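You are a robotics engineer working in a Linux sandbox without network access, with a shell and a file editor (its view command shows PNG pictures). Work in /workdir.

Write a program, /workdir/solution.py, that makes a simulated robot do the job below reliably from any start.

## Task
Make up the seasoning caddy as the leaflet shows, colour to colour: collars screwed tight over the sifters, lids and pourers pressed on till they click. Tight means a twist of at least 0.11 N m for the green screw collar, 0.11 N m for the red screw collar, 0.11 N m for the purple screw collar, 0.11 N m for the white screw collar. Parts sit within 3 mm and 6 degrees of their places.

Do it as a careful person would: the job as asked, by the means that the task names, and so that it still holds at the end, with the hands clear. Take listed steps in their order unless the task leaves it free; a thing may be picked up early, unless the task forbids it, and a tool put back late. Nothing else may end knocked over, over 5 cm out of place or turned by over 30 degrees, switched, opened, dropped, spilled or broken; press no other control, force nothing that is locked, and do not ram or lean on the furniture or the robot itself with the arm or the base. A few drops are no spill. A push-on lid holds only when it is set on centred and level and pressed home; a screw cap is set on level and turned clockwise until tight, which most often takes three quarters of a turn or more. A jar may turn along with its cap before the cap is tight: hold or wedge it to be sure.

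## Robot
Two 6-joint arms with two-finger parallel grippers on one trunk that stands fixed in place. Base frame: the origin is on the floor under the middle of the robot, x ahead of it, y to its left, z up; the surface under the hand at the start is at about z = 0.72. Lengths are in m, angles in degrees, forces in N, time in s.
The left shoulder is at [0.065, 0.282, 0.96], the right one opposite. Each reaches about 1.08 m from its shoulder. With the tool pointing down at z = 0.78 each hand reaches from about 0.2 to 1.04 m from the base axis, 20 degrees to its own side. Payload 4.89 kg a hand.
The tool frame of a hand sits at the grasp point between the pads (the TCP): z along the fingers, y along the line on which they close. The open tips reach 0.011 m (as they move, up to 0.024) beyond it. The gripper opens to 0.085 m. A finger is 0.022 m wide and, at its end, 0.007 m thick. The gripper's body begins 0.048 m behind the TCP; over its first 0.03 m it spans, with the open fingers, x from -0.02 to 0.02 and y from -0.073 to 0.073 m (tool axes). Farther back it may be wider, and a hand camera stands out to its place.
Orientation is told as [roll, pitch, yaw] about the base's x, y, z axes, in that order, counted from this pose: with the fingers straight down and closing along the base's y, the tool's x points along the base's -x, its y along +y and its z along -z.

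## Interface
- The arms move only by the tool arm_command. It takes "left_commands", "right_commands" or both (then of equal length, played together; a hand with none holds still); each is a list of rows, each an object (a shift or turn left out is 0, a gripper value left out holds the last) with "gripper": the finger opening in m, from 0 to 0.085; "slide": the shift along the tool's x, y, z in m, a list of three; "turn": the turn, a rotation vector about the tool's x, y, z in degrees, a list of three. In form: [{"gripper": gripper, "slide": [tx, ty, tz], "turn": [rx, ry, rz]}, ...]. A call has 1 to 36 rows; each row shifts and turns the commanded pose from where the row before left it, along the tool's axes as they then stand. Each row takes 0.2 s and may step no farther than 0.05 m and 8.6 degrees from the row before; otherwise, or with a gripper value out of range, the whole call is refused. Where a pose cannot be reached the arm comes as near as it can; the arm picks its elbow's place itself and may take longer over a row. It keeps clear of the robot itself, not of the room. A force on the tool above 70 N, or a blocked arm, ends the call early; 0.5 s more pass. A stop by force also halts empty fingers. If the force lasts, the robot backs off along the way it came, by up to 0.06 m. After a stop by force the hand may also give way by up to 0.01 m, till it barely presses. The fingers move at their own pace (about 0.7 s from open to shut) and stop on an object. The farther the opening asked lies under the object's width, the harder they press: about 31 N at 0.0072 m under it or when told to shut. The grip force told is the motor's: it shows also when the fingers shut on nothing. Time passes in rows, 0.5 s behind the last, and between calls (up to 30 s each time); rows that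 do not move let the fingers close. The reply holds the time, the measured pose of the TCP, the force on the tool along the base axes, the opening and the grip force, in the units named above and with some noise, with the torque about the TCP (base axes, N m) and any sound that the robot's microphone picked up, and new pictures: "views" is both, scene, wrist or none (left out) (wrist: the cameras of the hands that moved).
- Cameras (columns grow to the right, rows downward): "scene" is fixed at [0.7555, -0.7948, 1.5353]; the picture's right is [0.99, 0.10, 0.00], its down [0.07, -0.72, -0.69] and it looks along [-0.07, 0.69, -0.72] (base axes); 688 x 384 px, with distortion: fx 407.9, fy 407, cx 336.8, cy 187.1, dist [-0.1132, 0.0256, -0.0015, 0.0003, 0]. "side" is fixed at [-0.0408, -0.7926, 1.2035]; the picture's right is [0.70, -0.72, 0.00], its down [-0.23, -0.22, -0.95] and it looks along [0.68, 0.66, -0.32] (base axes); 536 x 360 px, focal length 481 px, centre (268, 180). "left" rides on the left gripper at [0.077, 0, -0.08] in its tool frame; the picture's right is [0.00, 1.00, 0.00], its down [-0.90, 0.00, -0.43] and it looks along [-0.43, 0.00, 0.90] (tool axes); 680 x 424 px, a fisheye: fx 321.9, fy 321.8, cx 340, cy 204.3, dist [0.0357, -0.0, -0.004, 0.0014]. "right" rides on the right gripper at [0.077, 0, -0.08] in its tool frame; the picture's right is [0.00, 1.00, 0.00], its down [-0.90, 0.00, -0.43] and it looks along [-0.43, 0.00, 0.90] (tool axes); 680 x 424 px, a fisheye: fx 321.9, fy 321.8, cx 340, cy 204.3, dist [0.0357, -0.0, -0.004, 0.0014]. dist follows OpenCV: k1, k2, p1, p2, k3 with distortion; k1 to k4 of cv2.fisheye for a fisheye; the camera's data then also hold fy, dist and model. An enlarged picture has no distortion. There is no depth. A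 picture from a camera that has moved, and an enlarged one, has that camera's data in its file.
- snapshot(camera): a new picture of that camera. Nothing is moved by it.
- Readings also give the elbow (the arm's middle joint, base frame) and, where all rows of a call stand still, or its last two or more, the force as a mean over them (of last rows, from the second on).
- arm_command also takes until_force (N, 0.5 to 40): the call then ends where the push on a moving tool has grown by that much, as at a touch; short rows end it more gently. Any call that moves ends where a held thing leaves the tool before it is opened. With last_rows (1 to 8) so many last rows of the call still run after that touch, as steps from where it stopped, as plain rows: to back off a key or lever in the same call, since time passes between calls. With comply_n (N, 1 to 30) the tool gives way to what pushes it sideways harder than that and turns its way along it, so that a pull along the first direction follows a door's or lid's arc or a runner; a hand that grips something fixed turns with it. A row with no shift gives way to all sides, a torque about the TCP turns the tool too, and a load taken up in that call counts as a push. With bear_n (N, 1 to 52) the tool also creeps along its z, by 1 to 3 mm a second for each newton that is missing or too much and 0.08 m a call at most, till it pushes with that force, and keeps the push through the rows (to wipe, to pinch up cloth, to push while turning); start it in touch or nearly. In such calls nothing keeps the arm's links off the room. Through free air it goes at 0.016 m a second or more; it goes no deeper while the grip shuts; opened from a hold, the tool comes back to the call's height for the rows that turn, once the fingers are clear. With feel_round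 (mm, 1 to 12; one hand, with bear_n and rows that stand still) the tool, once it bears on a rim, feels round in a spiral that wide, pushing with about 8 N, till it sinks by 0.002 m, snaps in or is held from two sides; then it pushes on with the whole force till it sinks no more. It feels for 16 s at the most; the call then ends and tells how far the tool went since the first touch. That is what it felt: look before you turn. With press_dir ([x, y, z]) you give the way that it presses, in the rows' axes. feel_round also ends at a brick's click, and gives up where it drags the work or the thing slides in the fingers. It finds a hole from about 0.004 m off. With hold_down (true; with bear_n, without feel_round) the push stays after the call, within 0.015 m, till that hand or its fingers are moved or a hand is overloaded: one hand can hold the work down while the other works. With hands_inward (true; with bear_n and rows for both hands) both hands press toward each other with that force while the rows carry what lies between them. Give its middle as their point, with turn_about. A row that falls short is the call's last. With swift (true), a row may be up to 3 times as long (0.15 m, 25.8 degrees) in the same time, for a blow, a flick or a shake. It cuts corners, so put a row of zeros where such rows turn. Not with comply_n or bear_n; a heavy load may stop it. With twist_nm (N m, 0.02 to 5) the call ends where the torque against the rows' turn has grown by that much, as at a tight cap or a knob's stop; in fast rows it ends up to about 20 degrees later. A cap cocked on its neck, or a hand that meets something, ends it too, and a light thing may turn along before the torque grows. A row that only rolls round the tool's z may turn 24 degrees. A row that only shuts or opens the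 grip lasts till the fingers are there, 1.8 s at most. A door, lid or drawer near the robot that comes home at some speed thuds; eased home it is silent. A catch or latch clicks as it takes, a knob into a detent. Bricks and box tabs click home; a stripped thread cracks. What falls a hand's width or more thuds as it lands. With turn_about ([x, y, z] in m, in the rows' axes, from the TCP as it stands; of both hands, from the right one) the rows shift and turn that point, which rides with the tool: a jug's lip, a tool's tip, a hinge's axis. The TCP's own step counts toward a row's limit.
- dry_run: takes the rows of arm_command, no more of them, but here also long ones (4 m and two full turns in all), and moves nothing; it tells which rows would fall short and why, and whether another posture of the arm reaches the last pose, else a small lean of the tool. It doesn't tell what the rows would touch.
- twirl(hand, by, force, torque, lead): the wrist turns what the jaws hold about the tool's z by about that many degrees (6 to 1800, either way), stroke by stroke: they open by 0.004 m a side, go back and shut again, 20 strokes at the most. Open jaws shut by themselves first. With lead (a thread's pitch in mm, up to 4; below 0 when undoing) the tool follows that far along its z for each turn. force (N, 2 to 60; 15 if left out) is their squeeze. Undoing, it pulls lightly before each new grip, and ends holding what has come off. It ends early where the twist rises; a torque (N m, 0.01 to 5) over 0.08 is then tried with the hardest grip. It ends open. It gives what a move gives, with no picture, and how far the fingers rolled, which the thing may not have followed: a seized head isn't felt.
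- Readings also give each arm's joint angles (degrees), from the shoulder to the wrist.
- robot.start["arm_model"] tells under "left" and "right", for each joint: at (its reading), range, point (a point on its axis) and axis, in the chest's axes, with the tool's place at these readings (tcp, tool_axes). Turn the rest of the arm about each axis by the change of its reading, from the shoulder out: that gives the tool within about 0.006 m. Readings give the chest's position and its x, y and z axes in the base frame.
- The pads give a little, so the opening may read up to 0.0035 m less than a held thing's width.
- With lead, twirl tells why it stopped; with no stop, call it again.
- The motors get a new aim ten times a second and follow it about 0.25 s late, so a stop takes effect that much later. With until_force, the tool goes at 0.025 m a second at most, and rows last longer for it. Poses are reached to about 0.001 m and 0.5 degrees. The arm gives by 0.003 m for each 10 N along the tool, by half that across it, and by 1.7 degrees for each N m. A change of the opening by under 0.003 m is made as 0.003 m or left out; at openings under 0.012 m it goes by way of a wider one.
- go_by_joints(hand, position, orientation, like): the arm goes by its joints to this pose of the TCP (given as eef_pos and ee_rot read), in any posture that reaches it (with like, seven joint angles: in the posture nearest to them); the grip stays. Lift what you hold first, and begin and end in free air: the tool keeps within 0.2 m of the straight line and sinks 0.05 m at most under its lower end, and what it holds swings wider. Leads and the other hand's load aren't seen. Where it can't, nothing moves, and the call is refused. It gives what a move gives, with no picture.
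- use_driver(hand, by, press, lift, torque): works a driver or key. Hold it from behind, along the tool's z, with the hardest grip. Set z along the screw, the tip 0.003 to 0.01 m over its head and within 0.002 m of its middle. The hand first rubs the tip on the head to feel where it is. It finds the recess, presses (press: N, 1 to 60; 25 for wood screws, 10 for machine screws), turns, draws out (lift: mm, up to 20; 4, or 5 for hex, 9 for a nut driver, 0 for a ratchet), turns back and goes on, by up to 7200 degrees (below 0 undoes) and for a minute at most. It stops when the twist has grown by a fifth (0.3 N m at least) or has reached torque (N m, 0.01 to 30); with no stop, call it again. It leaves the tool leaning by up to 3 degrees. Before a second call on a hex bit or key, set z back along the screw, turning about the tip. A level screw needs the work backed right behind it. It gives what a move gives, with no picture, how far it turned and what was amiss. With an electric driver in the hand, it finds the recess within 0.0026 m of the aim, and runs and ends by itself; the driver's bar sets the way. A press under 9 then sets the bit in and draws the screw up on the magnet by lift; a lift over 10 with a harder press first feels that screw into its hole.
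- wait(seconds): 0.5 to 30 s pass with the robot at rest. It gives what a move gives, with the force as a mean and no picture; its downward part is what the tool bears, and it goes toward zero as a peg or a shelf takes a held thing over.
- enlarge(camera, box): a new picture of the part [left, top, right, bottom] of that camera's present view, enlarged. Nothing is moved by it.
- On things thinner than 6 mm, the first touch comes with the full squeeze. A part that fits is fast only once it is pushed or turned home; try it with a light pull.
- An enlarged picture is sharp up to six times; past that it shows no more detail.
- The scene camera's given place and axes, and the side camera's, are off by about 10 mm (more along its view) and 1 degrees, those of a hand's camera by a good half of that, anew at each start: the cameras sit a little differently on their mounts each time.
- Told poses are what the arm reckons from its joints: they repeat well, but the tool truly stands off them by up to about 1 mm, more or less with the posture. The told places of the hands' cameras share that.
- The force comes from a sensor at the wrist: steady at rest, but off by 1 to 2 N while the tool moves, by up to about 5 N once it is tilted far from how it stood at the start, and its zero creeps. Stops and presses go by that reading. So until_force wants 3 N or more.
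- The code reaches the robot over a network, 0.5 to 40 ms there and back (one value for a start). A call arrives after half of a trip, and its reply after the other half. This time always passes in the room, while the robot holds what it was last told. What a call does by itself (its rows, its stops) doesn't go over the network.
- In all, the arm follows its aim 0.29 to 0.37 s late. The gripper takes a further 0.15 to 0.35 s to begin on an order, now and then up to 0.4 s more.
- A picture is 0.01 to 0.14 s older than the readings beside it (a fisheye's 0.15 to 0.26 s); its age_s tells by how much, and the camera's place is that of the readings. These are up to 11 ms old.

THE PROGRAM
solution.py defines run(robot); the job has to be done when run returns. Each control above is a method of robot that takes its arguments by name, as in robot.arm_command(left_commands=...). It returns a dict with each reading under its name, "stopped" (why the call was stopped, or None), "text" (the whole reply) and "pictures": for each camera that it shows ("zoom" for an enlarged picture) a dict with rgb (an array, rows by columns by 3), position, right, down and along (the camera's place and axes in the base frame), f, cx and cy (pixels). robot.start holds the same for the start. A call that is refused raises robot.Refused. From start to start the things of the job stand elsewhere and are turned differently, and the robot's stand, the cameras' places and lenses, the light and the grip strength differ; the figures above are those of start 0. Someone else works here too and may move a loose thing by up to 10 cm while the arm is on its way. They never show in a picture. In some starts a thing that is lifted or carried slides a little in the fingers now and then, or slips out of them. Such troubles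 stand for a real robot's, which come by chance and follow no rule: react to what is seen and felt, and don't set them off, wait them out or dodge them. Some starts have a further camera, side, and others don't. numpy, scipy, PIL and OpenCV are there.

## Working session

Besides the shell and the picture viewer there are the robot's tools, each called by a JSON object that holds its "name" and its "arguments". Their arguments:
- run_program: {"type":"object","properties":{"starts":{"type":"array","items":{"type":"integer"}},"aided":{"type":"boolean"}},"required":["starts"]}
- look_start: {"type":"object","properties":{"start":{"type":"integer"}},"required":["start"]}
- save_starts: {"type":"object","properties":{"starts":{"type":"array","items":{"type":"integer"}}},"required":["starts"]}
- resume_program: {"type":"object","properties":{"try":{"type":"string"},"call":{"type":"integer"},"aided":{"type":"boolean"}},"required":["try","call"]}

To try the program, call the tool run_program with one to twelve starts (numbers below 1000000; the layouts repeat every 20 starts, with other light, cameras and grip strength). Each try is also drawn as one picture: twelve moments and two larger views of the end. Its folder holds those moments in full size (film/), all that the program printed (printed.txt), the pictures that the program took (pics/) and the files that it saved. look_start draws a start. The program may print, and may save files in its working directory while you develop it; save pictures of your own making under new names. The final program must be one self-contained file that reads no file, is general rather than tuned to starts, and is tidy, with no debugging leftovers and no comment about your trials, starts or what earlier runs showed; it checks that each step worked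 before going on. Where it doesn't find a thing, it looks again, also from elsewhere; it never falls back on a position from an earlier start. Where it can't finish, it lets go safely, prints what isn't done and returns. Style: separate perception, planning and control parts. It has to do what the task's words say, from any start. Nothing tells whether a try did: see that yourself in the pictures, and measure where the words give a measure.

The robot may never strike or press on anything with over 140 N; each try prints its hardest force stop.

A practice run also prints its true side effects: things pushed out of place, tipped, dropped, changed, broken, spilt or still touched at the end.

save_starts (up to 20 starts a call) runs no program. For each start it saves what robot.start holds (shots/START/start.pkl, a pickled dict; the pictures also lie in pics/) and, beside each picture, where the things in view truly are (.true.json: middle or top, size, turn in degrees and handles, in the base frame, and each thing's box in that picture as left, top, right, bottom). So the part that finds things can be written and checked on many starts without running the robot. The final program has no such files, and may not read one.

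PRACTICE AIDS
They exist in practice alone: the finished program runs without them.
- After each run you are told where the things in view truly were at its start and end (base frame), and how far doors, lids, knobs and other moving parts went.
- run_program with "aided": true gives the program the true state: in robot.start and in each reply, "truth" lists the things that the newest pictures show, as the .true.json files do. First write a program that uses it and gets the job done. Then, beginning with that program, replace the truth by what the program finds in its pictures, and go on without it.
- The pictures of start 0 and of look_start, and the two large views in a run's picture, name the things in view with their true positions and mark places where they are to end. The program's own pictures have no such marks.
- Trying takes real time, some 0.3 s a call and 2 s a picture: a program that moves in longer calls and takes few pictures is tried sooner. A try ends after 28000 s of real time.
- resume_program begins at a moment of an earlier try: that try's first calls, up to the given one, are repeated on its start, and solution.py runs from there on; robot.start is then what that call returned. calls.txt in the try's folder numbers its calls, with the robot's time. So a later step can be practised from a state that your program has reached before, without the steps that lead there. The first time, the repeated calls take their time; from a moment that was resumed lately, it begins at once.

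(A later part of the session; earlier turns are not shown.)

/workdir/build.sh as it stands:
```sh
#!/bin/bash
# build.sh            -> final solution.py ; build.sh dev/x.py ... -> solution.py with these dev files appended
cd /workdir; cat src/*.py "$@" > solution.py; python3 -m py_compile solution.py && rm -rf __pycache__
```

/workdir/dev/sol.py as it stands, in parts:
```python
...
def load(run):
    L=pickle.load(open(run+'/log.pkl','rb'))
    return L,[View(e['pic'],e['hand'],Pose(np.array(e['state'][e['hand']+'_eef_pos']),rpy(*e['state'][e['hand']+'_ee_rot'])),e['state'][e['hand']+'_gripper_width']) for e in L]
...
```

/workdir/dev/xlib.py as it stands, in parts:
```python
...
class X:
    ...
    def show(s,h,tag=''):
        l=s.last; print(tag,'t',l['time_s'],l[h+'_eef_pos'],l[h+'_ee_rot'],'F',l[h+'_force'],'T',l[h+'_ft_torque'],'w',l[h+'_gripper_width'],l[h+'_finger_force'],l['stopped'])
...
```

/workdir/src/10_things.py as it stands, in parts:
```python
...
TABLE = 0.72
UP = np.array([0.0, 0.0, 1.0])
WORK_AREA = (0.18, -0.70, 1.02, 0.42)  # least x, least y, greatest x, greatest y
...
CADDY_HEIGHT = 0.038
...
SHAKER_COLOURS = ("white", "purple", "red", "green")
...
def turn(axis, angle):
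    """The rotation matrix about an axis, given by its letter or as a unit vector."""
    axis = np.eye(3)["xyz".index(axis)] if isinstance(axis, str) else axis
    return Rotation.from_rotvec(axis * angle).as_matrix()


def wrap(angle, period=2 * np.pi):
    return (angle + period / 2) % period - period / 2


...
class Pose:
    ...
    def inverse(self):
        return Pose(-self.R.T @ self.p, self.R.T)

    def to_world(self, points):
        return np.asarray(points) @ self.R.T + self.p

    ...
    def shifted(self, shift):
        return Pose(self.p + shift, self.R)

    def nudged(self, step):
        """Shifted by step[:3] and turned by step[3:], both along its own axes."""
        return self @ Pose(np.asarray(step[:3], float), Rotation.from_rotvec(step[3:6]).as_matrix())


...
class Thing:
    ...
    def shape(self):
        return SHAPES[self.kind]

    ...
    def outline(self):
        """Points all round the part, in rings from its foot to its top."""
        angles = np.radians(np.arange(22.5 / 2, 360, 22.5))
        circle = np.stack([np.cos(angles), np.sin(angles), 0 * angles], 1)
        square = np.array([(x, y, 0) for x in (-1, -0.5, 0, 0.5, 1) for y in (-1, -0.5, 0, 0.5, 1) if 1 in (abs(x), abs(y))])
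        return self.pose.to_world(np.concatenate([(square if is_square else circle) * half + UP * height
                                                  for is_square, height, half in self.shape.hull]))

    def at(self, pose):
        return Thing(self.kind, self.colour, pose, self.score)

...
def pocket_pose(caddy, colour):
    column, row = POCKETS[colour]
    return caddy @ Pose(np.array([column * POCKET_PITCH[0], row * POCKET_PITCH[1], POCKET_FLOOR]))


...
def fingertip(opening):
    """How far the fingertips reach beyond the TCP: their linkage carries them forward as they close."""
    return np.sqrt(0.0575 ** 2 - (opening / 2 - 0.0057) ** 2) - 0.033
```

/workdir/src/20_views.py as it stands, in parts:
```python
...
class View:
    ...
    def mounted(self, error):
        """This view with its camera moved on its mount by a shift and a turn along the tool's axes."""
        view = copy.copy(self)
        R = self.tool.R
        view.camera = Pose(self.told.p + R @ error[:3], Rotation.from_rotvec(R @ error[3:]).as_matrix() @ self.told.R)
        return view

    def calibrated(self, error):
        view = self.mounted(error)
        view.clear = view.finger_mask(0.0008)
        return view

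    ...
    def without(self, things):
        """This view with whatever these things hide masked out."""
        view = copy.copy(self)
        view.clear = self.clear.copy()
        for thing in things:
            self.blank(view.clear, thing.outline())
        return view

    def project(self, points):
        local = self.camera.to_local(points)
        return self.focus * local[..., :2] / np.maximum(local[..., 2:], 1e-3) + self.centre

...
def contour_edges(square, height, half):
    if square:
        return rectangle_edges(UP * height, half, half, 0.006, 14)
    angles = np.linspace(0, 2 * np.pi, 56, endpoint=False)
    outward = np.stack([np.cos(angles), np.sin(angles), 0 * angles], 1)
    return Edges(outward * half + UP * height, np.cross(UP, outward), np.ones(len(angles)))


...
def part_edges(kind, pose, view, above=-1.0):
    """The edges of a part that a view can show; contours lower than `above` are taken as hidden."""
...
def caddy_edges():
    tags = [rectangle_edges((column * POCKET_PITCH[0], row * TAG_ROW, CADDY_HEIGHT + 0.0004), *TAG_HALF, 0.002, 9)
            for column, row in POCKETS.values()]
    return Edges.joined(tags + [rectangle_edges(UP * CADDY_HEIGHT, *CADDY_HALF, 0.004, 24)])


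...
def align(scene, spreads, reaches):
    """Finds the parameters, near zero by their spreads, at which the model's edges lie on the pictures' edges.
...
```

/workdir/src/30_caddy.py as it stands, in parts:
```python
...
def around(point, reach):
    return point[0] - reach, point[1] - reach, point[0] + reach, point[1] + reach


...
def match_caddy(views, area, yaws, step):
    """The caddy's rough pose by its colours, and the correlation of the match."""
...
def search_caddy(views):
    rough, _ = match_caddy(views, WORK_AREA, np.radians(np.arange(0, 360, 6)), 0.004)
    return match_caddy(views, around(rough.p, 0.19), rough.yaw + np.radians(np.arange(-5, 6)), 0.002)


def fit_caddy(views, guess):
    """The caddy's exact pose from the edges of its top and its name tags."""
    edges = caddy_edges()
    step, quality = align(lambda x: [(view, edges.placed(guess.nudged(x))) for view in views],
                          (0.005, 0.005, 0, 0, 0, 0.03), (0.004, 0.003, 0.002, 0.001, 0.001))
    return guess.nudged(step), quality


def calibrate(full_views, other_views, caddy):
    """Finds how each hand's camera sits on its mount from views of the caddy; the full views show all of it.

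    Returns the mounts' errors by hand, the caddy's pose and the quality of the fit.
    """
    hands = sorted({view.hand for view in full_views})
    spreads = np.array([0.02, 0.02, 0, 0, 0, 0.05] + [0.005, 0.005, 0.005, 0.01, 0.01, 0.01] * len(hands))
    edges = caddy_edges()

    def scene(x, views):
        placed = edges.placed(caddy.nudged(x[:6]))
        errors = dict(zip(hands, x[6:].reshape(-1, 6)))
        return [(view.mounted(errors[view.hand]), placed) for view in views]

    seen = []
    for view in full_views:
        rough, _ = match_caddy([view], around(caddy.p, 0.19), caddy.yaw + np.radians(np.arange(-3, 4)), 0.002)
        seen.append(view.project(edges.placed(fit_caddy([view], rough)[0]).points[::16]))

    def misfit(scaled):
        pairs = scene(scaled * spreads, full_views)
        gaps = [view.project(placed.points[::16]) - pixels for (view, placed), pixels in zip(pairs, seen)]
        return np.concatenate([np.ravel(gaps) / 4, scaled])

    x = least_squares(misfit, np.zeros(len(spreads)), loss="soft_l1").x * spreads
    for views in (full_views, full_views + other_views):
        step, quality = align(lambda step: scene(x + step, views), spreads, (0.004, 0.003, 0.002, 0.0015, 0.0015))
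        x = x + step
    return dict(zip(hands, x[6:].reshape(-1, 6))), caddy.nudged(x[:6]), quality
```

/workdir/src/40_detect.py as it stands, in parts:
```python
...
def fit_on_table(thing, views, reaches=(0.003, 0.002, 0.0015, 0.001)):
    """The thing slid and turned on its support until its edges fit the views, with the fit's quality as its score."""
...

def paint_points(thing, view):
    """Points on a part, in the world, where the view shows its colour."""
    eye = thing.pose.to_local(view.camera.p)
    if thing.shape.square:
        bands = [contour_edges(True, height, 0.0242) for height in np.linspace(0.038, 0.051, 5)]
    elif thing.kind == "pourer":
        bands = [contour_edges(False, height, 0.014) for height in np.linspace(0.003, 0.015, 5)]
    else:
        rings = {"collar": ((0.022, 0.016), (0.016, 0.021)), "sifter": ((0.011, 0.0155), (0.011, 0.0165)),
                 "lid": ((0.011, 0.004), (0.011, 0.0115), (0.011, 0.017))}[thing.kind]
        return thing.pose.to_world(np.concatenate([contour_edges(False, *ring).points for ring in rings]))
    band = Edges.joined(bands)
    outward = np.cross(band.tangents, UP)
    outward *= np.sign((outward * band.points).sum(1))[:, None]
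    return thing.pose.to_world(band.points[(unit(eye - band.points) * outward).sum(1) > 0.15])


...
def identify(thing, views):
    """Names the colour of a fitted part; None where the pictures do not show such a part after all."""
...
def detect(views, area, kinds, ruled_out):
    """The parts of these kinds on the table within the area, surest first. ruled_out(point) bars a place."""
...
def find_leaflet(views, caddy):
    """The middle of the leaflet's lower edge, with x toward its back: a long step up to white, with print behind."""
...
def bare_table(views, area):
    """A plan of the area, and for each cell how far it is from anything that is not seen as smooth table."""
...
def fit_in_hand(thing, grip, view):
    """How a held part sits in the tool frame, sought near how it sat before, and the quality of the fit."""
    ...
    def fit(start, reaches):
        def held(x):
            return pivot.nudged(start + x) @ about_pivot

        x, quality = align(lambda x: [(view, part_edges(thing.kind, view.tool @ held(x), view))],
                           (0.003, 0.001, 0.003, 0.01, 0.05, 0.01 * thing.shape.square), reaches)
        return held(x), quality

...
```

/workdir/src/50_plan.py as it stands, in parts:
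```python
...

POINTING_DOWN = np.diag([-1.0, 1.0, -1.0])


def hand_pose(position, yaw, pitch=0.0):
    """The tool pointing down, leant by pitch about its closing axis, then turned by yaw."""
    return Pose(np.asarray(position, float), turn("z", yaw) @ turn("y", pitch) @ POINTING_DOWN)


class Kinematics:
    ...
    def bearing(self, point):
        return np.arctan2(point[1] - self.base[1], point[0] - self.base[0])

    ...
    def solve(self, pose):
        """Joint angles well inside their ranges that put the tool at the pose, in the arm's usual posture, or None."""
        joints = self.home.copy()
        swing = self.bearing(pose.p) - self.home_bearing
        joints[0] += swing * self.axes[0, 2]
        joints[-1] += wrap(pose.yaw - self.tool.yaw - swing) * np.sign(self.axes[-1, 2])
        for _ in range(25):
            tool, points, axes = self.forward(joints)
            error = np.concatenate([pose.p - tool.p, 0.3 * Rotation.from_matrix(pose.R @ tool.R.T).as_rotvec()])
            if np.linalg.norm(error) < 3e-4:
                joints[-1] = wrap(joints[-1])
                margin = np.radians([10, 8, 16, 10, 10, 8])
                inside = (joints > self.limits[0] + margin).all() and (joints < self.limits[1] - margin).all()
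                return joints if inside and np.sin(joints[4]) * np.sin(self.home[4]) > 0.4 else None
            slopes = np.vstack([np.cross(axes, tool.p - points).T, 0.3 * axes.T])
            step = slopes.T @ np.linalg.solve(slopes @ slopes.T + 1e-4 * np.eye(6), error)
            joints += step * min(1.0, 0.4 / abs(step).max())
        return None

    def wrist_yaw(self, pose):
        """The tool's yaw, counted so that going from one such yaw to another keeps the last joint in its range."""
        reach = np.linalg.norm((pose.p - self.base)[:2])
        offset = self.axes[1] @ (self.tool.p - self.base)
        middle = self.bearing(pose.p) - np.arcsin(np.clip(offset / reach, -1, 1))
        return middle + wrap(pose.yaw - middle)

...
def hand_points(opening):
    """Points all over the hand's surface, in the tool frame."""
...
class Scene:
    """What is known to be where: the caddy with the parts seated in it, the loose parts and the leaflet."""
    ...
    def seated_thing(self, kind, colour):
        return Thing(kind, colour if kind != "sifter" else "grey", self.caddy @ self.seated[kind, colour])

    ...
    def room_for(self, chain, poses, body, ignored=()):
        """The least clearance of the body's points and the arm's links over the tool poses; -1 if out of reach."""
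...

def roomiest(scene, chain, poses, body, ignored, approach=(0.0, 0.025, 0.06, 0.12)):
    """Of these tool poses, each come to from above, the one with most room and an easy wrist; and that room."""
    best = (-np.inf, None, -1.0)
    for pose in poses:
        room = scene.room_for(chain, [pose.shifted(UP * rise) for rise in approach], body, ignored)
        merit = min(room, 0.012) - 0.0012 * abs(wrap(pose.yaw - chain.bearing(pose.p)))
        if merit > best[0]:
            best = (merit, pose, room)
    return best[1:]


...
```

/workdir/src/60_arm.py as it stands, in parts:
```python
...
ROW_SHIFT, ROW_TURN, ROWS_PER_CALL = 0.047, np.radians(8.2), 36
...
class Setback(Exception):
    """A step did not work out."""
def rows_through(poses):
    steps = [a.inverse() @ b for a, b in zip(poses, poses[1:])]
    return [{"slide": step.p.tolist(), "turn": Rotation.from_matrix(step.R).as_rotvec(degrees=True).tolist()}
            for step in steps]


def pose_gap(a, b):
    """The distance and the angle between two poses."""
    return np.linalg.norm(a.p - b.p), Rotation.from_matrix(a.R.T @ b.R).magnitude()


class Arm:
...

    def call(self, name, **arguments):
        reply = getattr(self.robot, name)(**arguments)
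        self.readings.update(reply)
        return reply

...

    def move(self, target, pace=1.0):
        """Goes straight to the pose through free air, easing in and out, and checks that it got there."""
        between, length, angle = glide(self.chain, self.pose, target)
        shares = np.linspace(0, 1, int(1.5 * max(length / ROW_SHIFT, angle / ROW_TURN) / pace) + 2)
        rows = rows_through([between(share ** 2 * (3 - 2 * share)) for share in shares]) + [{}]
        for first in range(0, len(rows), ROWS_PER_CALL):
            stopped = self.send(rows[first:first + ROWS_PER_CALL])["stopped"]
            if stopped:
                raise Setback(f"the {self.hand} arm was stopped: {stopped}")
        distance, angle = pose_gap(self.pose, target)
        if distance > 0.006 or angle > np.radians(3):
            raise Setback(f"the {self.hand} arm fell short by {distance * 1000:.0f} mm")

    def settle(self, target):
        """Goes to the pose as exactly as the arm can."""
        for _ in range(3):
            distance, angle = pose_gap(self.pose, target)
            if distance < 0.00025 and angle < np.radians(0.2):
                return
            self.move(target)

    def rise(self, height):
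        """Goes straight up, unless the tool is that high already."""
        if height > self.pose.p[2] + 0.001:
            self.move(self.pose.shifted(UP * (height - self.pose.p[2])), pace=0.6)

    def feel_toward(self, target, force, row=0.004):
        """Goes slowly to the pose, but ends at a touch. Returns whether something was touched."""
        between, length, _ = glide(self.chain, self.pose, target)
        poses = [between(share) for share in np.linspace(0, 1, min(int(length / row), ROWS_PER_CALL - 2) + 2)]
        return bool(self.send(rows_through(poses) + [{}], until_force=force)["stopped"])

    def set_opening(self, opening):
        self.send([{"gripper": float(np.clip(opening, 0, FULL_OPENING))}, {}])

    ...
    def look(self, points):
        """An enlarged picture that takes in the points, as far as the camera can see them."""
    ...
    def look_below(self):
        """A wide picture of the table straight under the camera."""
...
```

View /workdir/v/a.png

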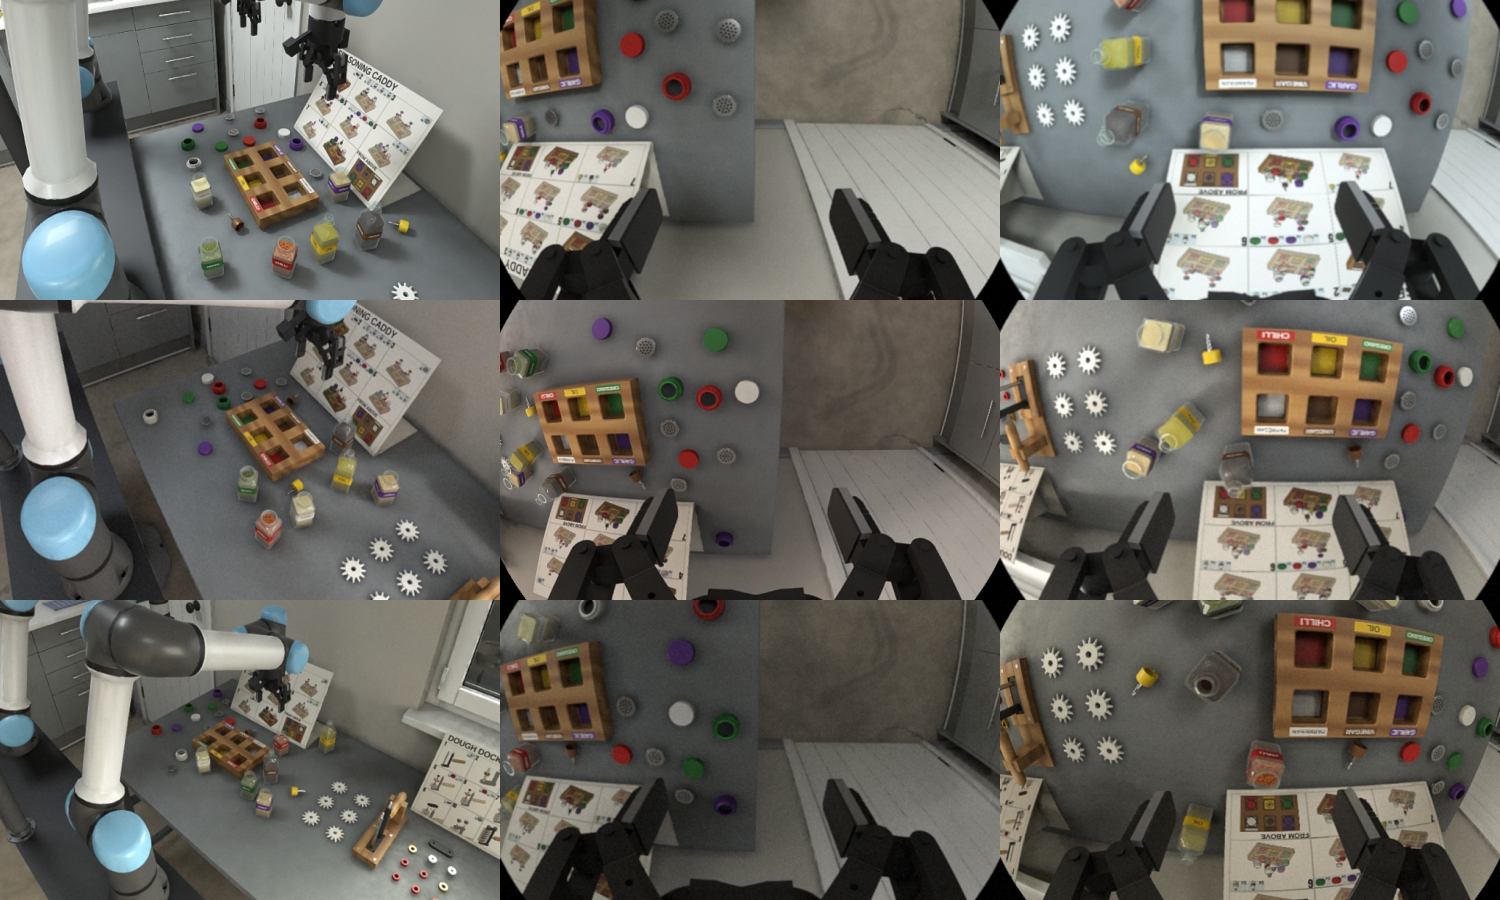

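```bash
cd /workdir; python3 - <<'E'
p='/workdir/src/50_plan.py'; s=open(p).read()
s=s.replace('''                margin = np.radians([10, 8, 16, 10, 10, 8])
                inside = (joints > self.limits[0] + margin).all() and (joints < self.limits[1] - margin).all()
''','''                low, high = self.limits + np.radians([[10, 8, 18, 10, 10, 8], [-10, -8, -8, -10, -10, -8]])
                inside = (joints > low).all() and (joints < high).all()
''')
s=s.replace('''POINTING_DOWN = np.diag([-1.0, 1.0, -1.0])
''','''POINTING_DOWN = np.diag([-1.0, 1.0, -1.0])
CARRY_HEIGHT = TABLE + 0.145  # above the tallest loose part, wherever that may have been put
FINGER_GAP = 0.004  # between an open finger and the part
TIP_HEIGHTS = {"jar": 0.040, "cruet": 0.062, "sifter": 0.0065, "collar": 0.003, "lid": 0.0028, "pourer": 0.004}
''')
a=s.index('def roomiest')
s=s[:a]+'''def roomiest(scene, chain, poses, body, ignored):
    """These tool poses, each come to from above, as far as there is room: most room and an easy wrist first."""
    ranked = []
    for pose in poses:
        top = max(CARRY_HEIGHT - pose.to_world(body)[:, 2].min(), 0.07)
        room = scene.room_for(chain, [pose.shifted(UP * rise) for rise in (top, 0.06, 0.025, 0)], body, ignored)
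        if room > 0.002:
            ranked.append((min(room, 0.012) - 0.0012 * abs(wrap(pose.yaw - chain.bearing(pose.p))), pose))
    return [pose for _, pose in sorted(ranked, key=lambda entry: -entry[0])]


def grip_width(thing):
    return 2 * thing.shape.radius


def fitting_turns(thing):
    """The turns about its own axis that leave a part as good as before."""
    return np.radians(np.arange(0, 360, 90 if thing.shape.square else 15))


def upright_grasps(thing, lean):
    """Tool poses that take a standing part by its sides, leant by this much about the closing axis."""
    width = grip_width(thing)
    below_tcp = fingertip(width) * np.cos(lean) + 0.007 * abs(np.sin(lean))
    height = TIP_HEIGHTS[thing.kind] + below_tcp + 0.002 * abs(np.sin(lean))
    grasps = []
    for yaw in thing.pose.yaw + fitting_turns(thing):
        tool = hand_pose(thing.pose.p + UP * height, yaw, lean)
        grasps.append(tool.shifted(-(fingertip(width) - 0.006) * tool.R[:, 2] * (1, 1, 0)))
    return grasps


def glide(chain, start, end):
    """A function from 0..1 to the poses between two, with the wrist turning the way that its range allows."""
    yaws = chain.wrist_yaw(start), chain.wrist_yaw(end)
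    leans = [turn("z", -yaw) @ pose.R for yaw, pose in zip(yaws, (start, end))]
    change = Rotation.from_matrix(leans[0].T @ leans[1]).as_rotvec()

    def between(share):
        R = turn("z", yaws[0] + share * (yaws[1] - yaws[0])) @ leans[0] @ Rotation.from_rotvec(share * change).as_matrix()
        return Pose(start.p + share * (end.p - start.p), R)

    return between, np.linalg.norm(end.p - start.p), abs(yaws[1] - yaws[0]) + np.linalg.norm(change)


def sampled(chain, corners, shift, angle):
    """Poses along the path through the corners, no farther apart than the shift and the angle."""
    poses = corners[:1]
    for start, end in zip(corners, corners[1:]):
        between, length, turned = glide(chain, start, end)
        poses += map(between, np.linspace(0, 1, int(max(length / shift, turned / angle)) + 2)[1:])
    return poses


def plan_path(scene, chain, start, end, body):
    """Poses that lead up, across and down to the end pose, no higher than it takes to clear everything; or None."""
    sag = max(pose.p[2] - pose.to_world(body)[:, 2].min() for pose in (start, end))
    best = (-np.inf, None)
    for height in CARRY_HEIGHT + sag + np.arange(0, 0.16, 0.03):
        first, last = (pose.shifted(UP * max(0, height - pose.p[2])) for pose in (start, end))
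        drawn_back = [pose.shifted((min(0, scene.leaflet.p[0] - 0.09 - pose.p[0]), 0, 0)) for pose in (first, last)]
        bow = glide(chain, first, last)[0](0.5)
        bow = bow.shifted((max(0, chain.base[0] + 0.45 - bow.p[0]), 0, 0))
        needed = np.clip(scene.room_for(chain, [first, last], body) - 0.002, 0.004, 0.02)
        for level in ([first, last], [first, bow, last], [first, *drawn_back, last]):
            spare = scene.room_for(chain, sampled(chain, level, 0.025, 0.25), body) - needed
            if spare > best[0]:
                best = (spare, level + [end])
            if spare >= 0:
                return best[1]
    return best[1] if best[0] > -0.003 else None


'''
open(p,'w').write(s)

p='/workdir/src/60_arm.py'; s=open(p).read()
s=s.replace('''    def call(self, name''','''    def body(self):
        """Points over the hand and what it holds, in the tool frame."""
        return np.concatenate([hand_points(self.opening)] + ([self.held.outline()] if self.held else []))

    def call(self, name''')
s=s.replace('''        between, length, angle = glide(self.chain, self.pose, target)
        shares = np.linspace(0, 1, int(1.5 * max(length / ROW_SHIFT, angle / ROW_TURN) / pace) + 2)
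''','''        between, length, angle = glide(self.chain, self.pose, target)
        if length < 0.00025 and angle < np.radians(0.2):
            return
        shares = np.linspace(0, 1, int(1.5 * max(length / ROW_SHIFT, angle / ROW_TURN) / pace) + 2)
''')
s=s.replace('''        for _ in range(3):
            distance, angle = pose_gap(self.pose, target)
            if distance < 0.00025 and angle < np.radians(0.2):
                return
            self.move(target)
''','''        for _ in range(3):
            self.move(target)
''')
s=s.replace('''    def move(self, target''','''    def can_follow(self, corners):
        """Whether the robot finds the path within reach and clear of itself."""
        rows = rows_through(sampled(self.chain, [self.pose] + corners, 0.15, 0.6))
        return "fall short" not in self.robot.dry_run(**{self.hand + "_commands": rows})["text"]

    def move(self, target''')
open(p,'w').write(s)
E
cat > src/70_job.py <<'E'
# ======================================================================================================================
# The job
# ======================================================================================================================

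SURVEY_HEIGHT = TABLE + 0.36
SURVEY_ROWS = (0.42, 0.59, 0.76)
SURVEY_COLUMNS = {"right": (-0.5, -0.3, -0.1), "left": (0.28, 0.09)}
PARKING = {"right": (0.42, -0.60), "left": (0.38, 0.64)}
STEPS = ("jar", "sifter", "collar", "lid", "cruet", "pourer")
BASE_OF = {"sifter": "jar", "collar": "jar", "lid": "collar", "pourer": "cruet"}
SEAT_HEIGHTS = {"sifter": 0.076, "collar": 0.073, "lid": 0.016, "pourer": 0.108}  # of its foot over its base's foot


class Job:
    def __init__(self, robot):
        readings = dict(robot.start)
        self.arms = [Arm(robot, hand, readings) for hand in PARKING]
        self.worker = self.scene = None

    # ------------------------------------------------------------------------------------------------ getting about

    def park(self, arm):
        spot = hand_pose((*PARKING[arm.hand], SURVEY_HEIGHT), 0)
        if pose_gap(arm.pose, spot)[0] < 0.01:
            return
        if self.scene:
            self.follow(arm, spot)
        else:
            arm.rise(SURVEY_HEIGHT)
            arm.move(spot)

    def make_way_for(self, arm):
        for other in self.arms:
            if other is not arm:
                self.park(other)

    def follow(self, arm, target):
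        path = plan_path(self.scene, arm.chain, arm.pose, target, arm.body())
        if path is None:
            raise Setback(f"no clear way for the {arm.hand} arm")
        for pose in path:
            arm.move(pose, pace=0.7 if arm.held else 1.0)

    def travel(self, arm, target):
        self.make_way_for(arm)
        self.follow(arm, target)

    # ------------------------------------------------------------------------------------------------------ looking

    def tour(self, arm, shift):
        """Pictures of this arm's side of the table from high up."""
        self.make_way_for(arm)
        views = []
        for index, y in enumerate(SURVEY_COLUMNS[arm.hand]):
            for x in SURVEY_ROWS[::(-1) ** index]:
                arm.move(hand_pose((x + shift[0], y + shift[1], SURVEY_HEIGHT), 0))
                views.append(arm.look_below())
        return views

    def caddy_views(self, arm, caddy):
        """Pictures of the whole caddy from three sides."""
        self.make_way_for(arm)
        views = []
        for yaw in arm.chain.bearing(caddy.p) + np.radians((-85, 0, 85)):
            outward = caddy.p - 0.04 * turn("z", yaw)[:, 0] - arm.chain.base
            outward *= min(1.0, 0.78 / np.hypot(*outward[:2]))
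            arm.move(hand_pose((*(arm.chain.base + outward)[:2], TABLE + 0.30), yaw))
            views.append(arm.look(caddy_edges().placed(caddy).points))
        return views

    def first_survey(self):
        views = [view for arm in self.arms for view in self.tour(arm, (0, 0))]
        caddy, _ = search_caddy(views)
        self.arms.sort(key=lambda arm: -np.linalg.norm(arm.chain.base - caddy.p))
        self.worker = self.arms[-1]
        for arm in self.arms:
            own = [view for view in views if view.hand == arm.hand]
            arm.mount_error, caddy, quality = calibrate(self.caddy_views(arm, caddy), own, caddy)
        errors = {arm.hand: arm.mount_error for arm in self.arms}
        views = [view.calibrated(errors[view.hand]) for view in views]
        self.scene = Scene(caddy, find_leaflet(views, caddy))
        self.scene.loose = detect(views, WORK_AREA, STEPS, self.scene.ruled_out)
        self.scene.bare = bare_table(views, WORK_AREA)

    def track_caddy(self, arm):
        """Takes the caddy's pose anew from where the hand is."""
        scene = self.scene
        view = arm.look(caddy_edges().placed(scene.caddy).points)
        hiding = [scene.seated_thing(*key) for key in scene.seated] + scene.loose
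        hiding += [arm.held.at(arm.pose @ arm.held.pose)] if arm.held else []
        caddy, quality = fit_caddy([view.without(hiding)], scene.caddy)
        if quality < 0.6:
            raise Setback("the caddy is not where it was")
        scene.caddy = caddy

    def confirm(self, arm, thing):
        """Takes a loose part's pose anew from where the hand is."""
        view = arm.look(thing.outline())
        fitted = fit_on_table(thing, [view], (0.005, 0.003, 0.002, 0.001, 0.0007, 0.0005))
        if fitted.score < 0.5 or identify(fitted, [view]) != thing.colour:
            raise Setback(f"the {thing} is not where it was")
        thing.pose = fitted.pose

    def check_hold(self, arm):
        """Takes anew how the held part sits in the fingers."""
        part = arm.held
        if arm.opening < grip_width(part) - 0.0055:
            raise Setback(f"the {part} is not in the fingers")
        view = arm.look(arm.pose.to_world(part.outline()))
        part.pose, quality = fit_in_hand(part, part.pose, view)
        if quality < 0.4:
            raise Setback(f"the {part} is not seen in the fingers")

    def measure_seated(self, arm, kind, colour):
        """Takes anew where in the caddy a seated part stands."""
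        thing = self.scene.seated_thing(kind, colour)
        top = thing.pose.to_world(contour_edges(False, thing.shape.height, thing.shape.radius).points)
        view = arm.look(top).without([arm.held.at(arm.pose @ arm.held.pose)] if arm.held else [])
        fitted = fit_top(thing, view)
        if fitted.score < 0.5:
            raise Setback(f"the {thing} is not seen in its place")
        self.scene.seated[kind, colour] = self.scene.caddy.inverse() @ fitted.pose

    # ----------------------------------------------------------------------------------------------------- handling

    def choose(self, arm, poses, body, ignored):
        """The best of the tool poses that the arm has room and reach for, or None."""
        ranked = roomiest(self.scene, arm.chain, poses, body, ignored)
        if ranked:
            self.make_way_for(arm)
        for pose in ranked[:8]:
            path = plan_path(self.scene, arm.chain, arm.pose, pose, body)
            if path and arm.can_follow(path):
                return pose
        return None

    def take(self, arm, thing, grasp):
        """Looks at the part from close by, lowers the open fingers round it, grips it and lifts it a little."""
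        grip = grasp.inverse() @ thing.pose
        width = grip_width(thing)
        above = UP * (thing.outline()[:, 2].max() + 0.055 - grasp.p[2])
        arm.set_opening(width + 2 * FINGER_GAP)
        self.travel(arm, grasp.shifted(above))
        self.confirm(arm, thing)
        grasp = thing.pose @ grip.inverse()
        arm.settle(grasp.shifted(above - UP * 0.02))
        if arm.feel_toward(grasp, 5):
            raise Setback(f"the fingers met something on their way to the {thing}")
        self.confirm(arm, thing)
        arm.settle(thing.pose @ grip.inverse())
        arm.set_opening(width - 0.009)
        if not width - 0.0055 < arm.opening < width + 0.002:
            raise Setback(f"the fingers did not close on the {thing}")
        grip = arm.pose.inverse() @ thing.pose
        arm.held = thing.at(grip.shifted((0, -grip.p[1], 0)))
        self.scene.loose.remove(thing)
        arm.rise(arm.pose.p[2] + 0.015)
        self.check_hold(arm)

    def let_go(self, arm):
        """Opens the fingers just clear of the part and draws them up over it."""
        part = arm.held.at(arm.pose @ arm.held.pose)
        arm.set_opening(grip_width(part) + 2 * FINGER_GAP)
        arm.held = None
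        arm.rise(part.outline()[:, 2].max() + 0.055)
        return part

    def goal(self, kind, colour):
        """Where a part is to end."""
        if kind not in BASE_OF:
            return pocket_pose(self.scene.caddy, colour)
        return self.scene.seated_thing(BASE_OF[kind], colour).pose.shifted(UP * SEAT_HEIGHTS[kind])

    def line_up(self, colour):
        """Brings the held part level and exactly over its place, just short of touching. Returns the pose to end in."""
        arm, scene = self.worker, self.scene
        part = arm.held
        goal = self.goal(part.kind, colour)
        options = [goal.nudged((0, 0, 0, 0, 0, angle)) @ part.pose.inverse() for angle in fitting_turns(part)]
        body = np.concatenate([hand_points(grip_width(part) + 2 * FINGER_GAP)])
        tool = self.choose(arm, options, body, [colour])
        if tool is None:
            raise Setback(f"no room to set the {part} in its place")
        turned = goal.inverse() @ tool @ part.pose
        rim = TABLE + CADDY_HEIGHT
        if part.kind in BASE_OF:
            rim = scene.seated_thing(BASE_OF[part.kind], colour).outline()[:, 2].max()

        def tool_at(foot):
            end = self.goal(part.kind, colour) @ turned
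            return end.shifted(UP * (foot - end.p[2])) @ part.pose.inverse()

        self.travel(arm, tool_at(max(rim + 0.07, CARRY_HEIGHT + 0.01)))
        self.track_caddy(arm)
        arm.move(tool_at(rim + 0.028))
        self.check_hold(arm)
        if part.kind in BASE_OF:
            self.measure_seated(arm, BASE_OF[part.kind], colour)
        arm.settle(tool_at(rim + 0.004))
        return tool_at(self.goal(part.kind, colour).p[2])


E
python3 - <<'E'
p='/workdir/src/30_caddy.py'; s=open(p).read()
a=s.index('def calibrate(')
s=s[:a]+'''def calibrate(full_views, other_views, caddy):
    """Finds how a hand's camera sits on its mount from views of the caddy; the full views show all of it.

    Returns the mount's error, the caddy's pose and the quality of the fit.
    """
    spreads = np.array([0.02, 0.02, 0, 0, 0, 0.05, 0.005, 0.005, 0.005, 0.01, 0.01, 0.01])
    edges = caddy_edges()

    def scene(x, views):
        placed = edges.placed(caddy.nudged(x[:6]))
        return [(view.mounted(x[6:]), placed) for view in views]

    seen = []
    for view in full_views:
        rough, _ = match_caddy([view], around(caddy.p, 0.19), caddy.yaw + np.radians(np.arange(-3, 4)), 0.002)
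        seen.append(view.project(edges.placed(fit_caddy([view], rough)[0]).points[::16]))

    def misfit(scaled):
        pairs = scene(scaled * spreads, full_views)
        gaps = [view.project(placed.points[::16]) - pixels for (view, placed), pixels in zip(pairs, seen)]
        return np.concatenate([np.ravel(gaps) / 4, scaled])

    x = least_squares(misfit, np.zeros(len(spreads)), loss="soft_l1").x * spreads
    for views in (full_views, full_views + other_views):
        step, quality = align(lambda step: scene(x + step, views), spreads, (0.004, 0.003, 0.002, 0.0015, 0.0015))
        x = x + step
    return x[6:], caddy.nudged(x[:6]), quality


'''
open(p,'w').write(s)
p='/workdir/src/40_detect.py'; s=open(p).read()
s=s.replace('''def paint_points(''','''def fit_top(thing, view):
    """A seated part slid sideways until the edges of its top fit the view."""
    def edges(x):
        return part_edges(thing.kind, thing.pose.shifted((x[0], x[1], 0)), view, above=thing.shape.height - 0.007)

    x, quality = align(lambda x: [(view, edges(x))], (0.002, 0.002), (0.002, 0.0015, 0.001, 0.0007, 0.0005, 0.0005))
    return Thing(thing.kind, thing.colour, thing.pose.shifted((x[0], x[1], 0)), quality)


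def paint_points(''')
open(p,'w').write(s)
E
cat > dev/hook.py <<'E'


# ---- dev hook
import pickle, time, sys, traceback, os
LOG = []
np.set_printoptions(suppress=True, linewidth=200)
def mm(v): return (np.asarray(v) * 1000).round(1).tolist()
def deg(R): return Rotation.from_matrix(R).as_rotvec(degrees=True).round(1).tolist()
_OUT = open('trace.txt', 'w')
def tr(*a): print(*a, file=_OUT, flush=True)
_pic = Arm.picture
def _picture(self, box):
    v = _pic(self, box)
    f = sys._getframe(2)
    LOG.append(dict(tag=f.f_code.co_name, hand=self.hand, jpg=cv2.imencode('.jpg', v.rgb, [1, 96])[1], f=v.focus, c=v.centre,
                    told=(v.told.p, v.told.R), tool=(v.tool.p, v.tool.R), opening=v.opening, err=self.mount_error, t=self.readings['time_s']))
    return v
Arm.picture = _picture
_call = Arm.call
def _c(self, name, **k):
    r = _call(self, name, **k)
    extra = [t for t in r['text'].split('\n') if not t.startswith(('left_', 'right_', 'chest', 'time_s'))]
    opts = {a: b for a, b in k.items() if not a.endswith('_commands')}
    if extra or opts or os.environ.get('ALL'):
        tr('   ', r['time_s'], name, opts, mm(self.pose.p), 'F', r[self.hand + '_force'], 'T', r[self.hand + '_ft_torque'], 'w', r[self.hand + '_gripper_width'], extra)
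    return r
Arm.call = _c
def _wrap(name, show):
    f = globals()[name]
    def g(*a, **k):
        r = f(*a, **k)
        if sys._getframe(1).f_code.co_name not in ('detect', 'calibrate'): show(r, *a, **k)
        return r
    globals()[name] = g
def _note(kind, pose): LOG[-1].setdefault('fit', []).append((kind, pose.p, pose.R))
def _s1(r, thing, views, *a): _note(thing.kind, r.pose); tr(' pic', len(LOG) - 1, 'table', thing, mm(r.pose.p), 'd', mm(r.pose.p - thing.pose.p)[:2], deg(r.pose.R @ thing.pose.R.T)[2], 'q', round(r.score, 2))
def _s2(r, thing, view, *a): _note(thing.kind, r.pose); tr(' pic', len(LOG) - 1, 'top', thing, mm(r.pose.p), 'd', mm(r.pose.p - thing.pose.p), 'q', round(r.score, 2))
def _s3(r, thing, grip, view): _note(thing.kind, view.tool @ r[0]); tr(' pic', len(LOG) - 1, 'hand', thing, mm(r[0].p), 'd', mm(r[0].p - grip.p), deg(r[0].R @ grip.R.T), 'q', round(r[1], 2), 'w', view.opening)
def _s4(r, views, guess): _note('caddy', r[0]); tr(' pic', len(LOG) - 1, 'caddy', mm(r[0].p)[:2], 'd', mm(r[0].p - guess.p)[:2], deg(r[0].R @ guess.R.T)[2], 'q', round(r[1], 2))
def _s5(r, *a): tr('calibrate', mm(r[0][:3]), np.degrees(r[0][3:]).round(2), mm(r[1].p), round(np.degrees(r[1].yaw), 2), 'q', round(r[2], 2))
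_wrap('fit_on_table', _s1); _wrap('fit_top', _s2); _wrap('fit_in_hand', _s3); _wrap('fit_caddy', _s4); _wrap('calibrate', _s5)
def dump(): pickle.dump(LOG, open('views.pkl', 'wb'))
def truth(job, word=''):
    r = job.worker.robot.snapshot(camera='scene')
    for t in r.get('truth', []):
        if word in t['name']: tr('  TRUE', t['name'], mm(t['centre']), t['yaw'], t['tilt'], mm(t['foot_top_z']))
def save_state(job, name):
    """For resume_program: prints the number of calls by the time."""
    S = dict(arms=[{k: v for k, v in a.__dict__.items() if k not in ('robot', 'readings')} for a in job.arms],
             job={k: v for k, v in job.__dict__.items() if k not in ('arms', 'worker')}, worker=job.worker.hand)
    def plain(o):
        if isinstance(o, (Pose, Thing, Scene, Kinematics, Plan)): return ('@', type(o).__name__, plain(o.__dict__))
        if isinstance(o, dict): return {k: plain(v) for k, v in o.items()}
        if isinstance(o, list): return [plain(v) for v in o]
        if isinstance(o, tuple): return tuple(plain(v) for v in o)
        return o
    pickle.dump(plain(S), open(name + '.pkl', 'wb')); tr('STATE', name, job.worker.readings['time_s'])
def load_state(robot, path):
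    def back(o):
        if isinstance(o, tuple) and len(o) == 3 and isinstance(o[0], str) and o[0] == '@':
            x = object.__new__(globals()[o[1]]); x.__dict__.update(back(o[2])); return x
        if isinstance(o, dict): return {k: back(v) for k, v in o.items()}
        if isinstance(o, list): return [back(v) for v in o]
        if isinstance(o, tuple): return tuple(back(v) for v in o)
        return o
    S = back(pickle.load(open(path, 'rb'))); job = object.__new__(Job); job.__dict__.update(S['job']); job.arms = []
    readings = dict(robot.wait(seconds=0.5))
    for d in S['arms']:
        a = object.__new__(Arm); a.__dict__.update(d); a.robot = robot; a.readings = readings; job.arms.append(a)
        if a.hand == S['worker']: job.worker = a
    return job
E
cat > dev/e5.py <<'E'
def run(robot):
    job=Job(robot)
    try:
        job.first_survey(); arm=job.worker
        tr([(str(t),round(float(t.score),2)) for t in job.scene.loose]); save_state(job,'s0')
        for colour in SHAKER_COLOURS:
            thing=[t for t in job.scene.loose if t.kind=='jar' and t.colour==colour][0]
            t0=time.time(); g=job.choose(arm,upright_grasps(thing,0),hand_points(0.056),[thing]); tr('choose',time.time()-t0)
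            job.take(arm,thing,g)
            end=job.line_up(colour); tr('aim',mm(end.p),'at',mm(arm.pose.p))
            arm.feel_toward(end.shifted(-UP*0.012),6); tr('foot',mm((arm.pose@arm.held.pose).p))
            part=job.let_go(arm); job.scene.seated['jar',colour]=job.scene.caddy.inverse()@part.pose
            job.measure_seated(arm,'jar',colour)
        truth(job,'jar'); save_state(job,'s1')
    except Exception: traceback.print_exc()
    dump()
E
./build.sh dev/hook.py dev/e5.py
```

```text
(no output)
```

{"name": "run_program", "arguments": {"starts": [0], "aided": true}}

```text
start 0: the program ran to its end; ended at 241 s after 171 calls; force stops 0; side effects: none; picture: runs/007_start0/film.png
truly, at the start (base frame, m): oak caddy middle [0.615, -0.1, 0.739], turned -90.0 degrees; oregano jar middle [0.474, -0.22, 0.763], turned 74.0 degrees; steel sifter middle [0.673, 0.199, 0.725], turned -31.0 degrees; chilli jar middle [0.753, -0.336, 0.763], turned -19.0 degrees; steel sifter middle [0.442, -0.01, 0.725], turned -55.0 degrees; garlic jar middle [0.773, -0.208, 0.763], turned -98.0 degrees; steel sifter middle [0.853, 0.234, 0.725], turned 13.0 degrees; parmesan jar middle [0.769, -0.082, 0.763], turned -13.0 degrees; steel sifter middle [0.7, 0.275, 0.725], turned -127.0 degrees; oil cruet middle [0.651, -0.412, 0.783], turned 179.0 degrees; vinegar cruet middle [0.879, -0.443, 0.783], turned -153.0 degrees; green screw collar middle [0.686, 0.127, 0.731], turned 156.0 degrees; green shaker lid middle [0.481, 0.203, 0.725], turned -156.0 degrees; red screw collar middle [0.512, 0.094, 0.731], turned 78.0 degrees; red shaker lid middle [0.863, 0.153, 0.725], turned 10.0 degrees; purple screw collar middle [0.597, 0.083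, 0.731], turned 55.0 degrees
truly, at the end (base frame, m): oak caddy middle [0.615, -0.1, 0.739], turned -90.0 degrees; oregano jar middle [0.573, -0.018, 0.773], turned 90.0 degrees; steel sifter middle [0.673, 0.199, 0.725], turned -31.0 degrees; chilli jar middle [0.574, -0.183, 0.773], turned 0.0 degrees; steel sifter middle [0.442, -0.01, 0.725], turned -55.0 degrees; garlic jar middle [0.656, -0.019, 0.773], turned -90.0 degrees; steel sifter middle [0.853, 0.234, 0.725], turned 13.0 degrees; parmesan jar middle [0.655, -0.182, 0.773], turned 0.0 degrees; steel sifter middle [0.7, 0.275, 0.725], turned -127.0 degrees; oil cruet middle [0.651, -0.412, 0.783], turned 179.0 degrees; vinegar cruet middle [0.879, -0.443, 0.783], turned -153.0 degrees; green screw collar middle [0.686, 0.127, 0.731], turned 156.0 degrees; green shaker lid middle [0.481, 0.203, 0.725], turned -156.0 degrees; red screw collar middle [0.512, 0.094, 0.731], turned 78.0 degrees; red shaker lid middle [0.863, 0.153, 0.725], turned 10.0 degrees; purple screw collar middle [0.597, 0.083, 0.731], turned 55.0 degrees
```

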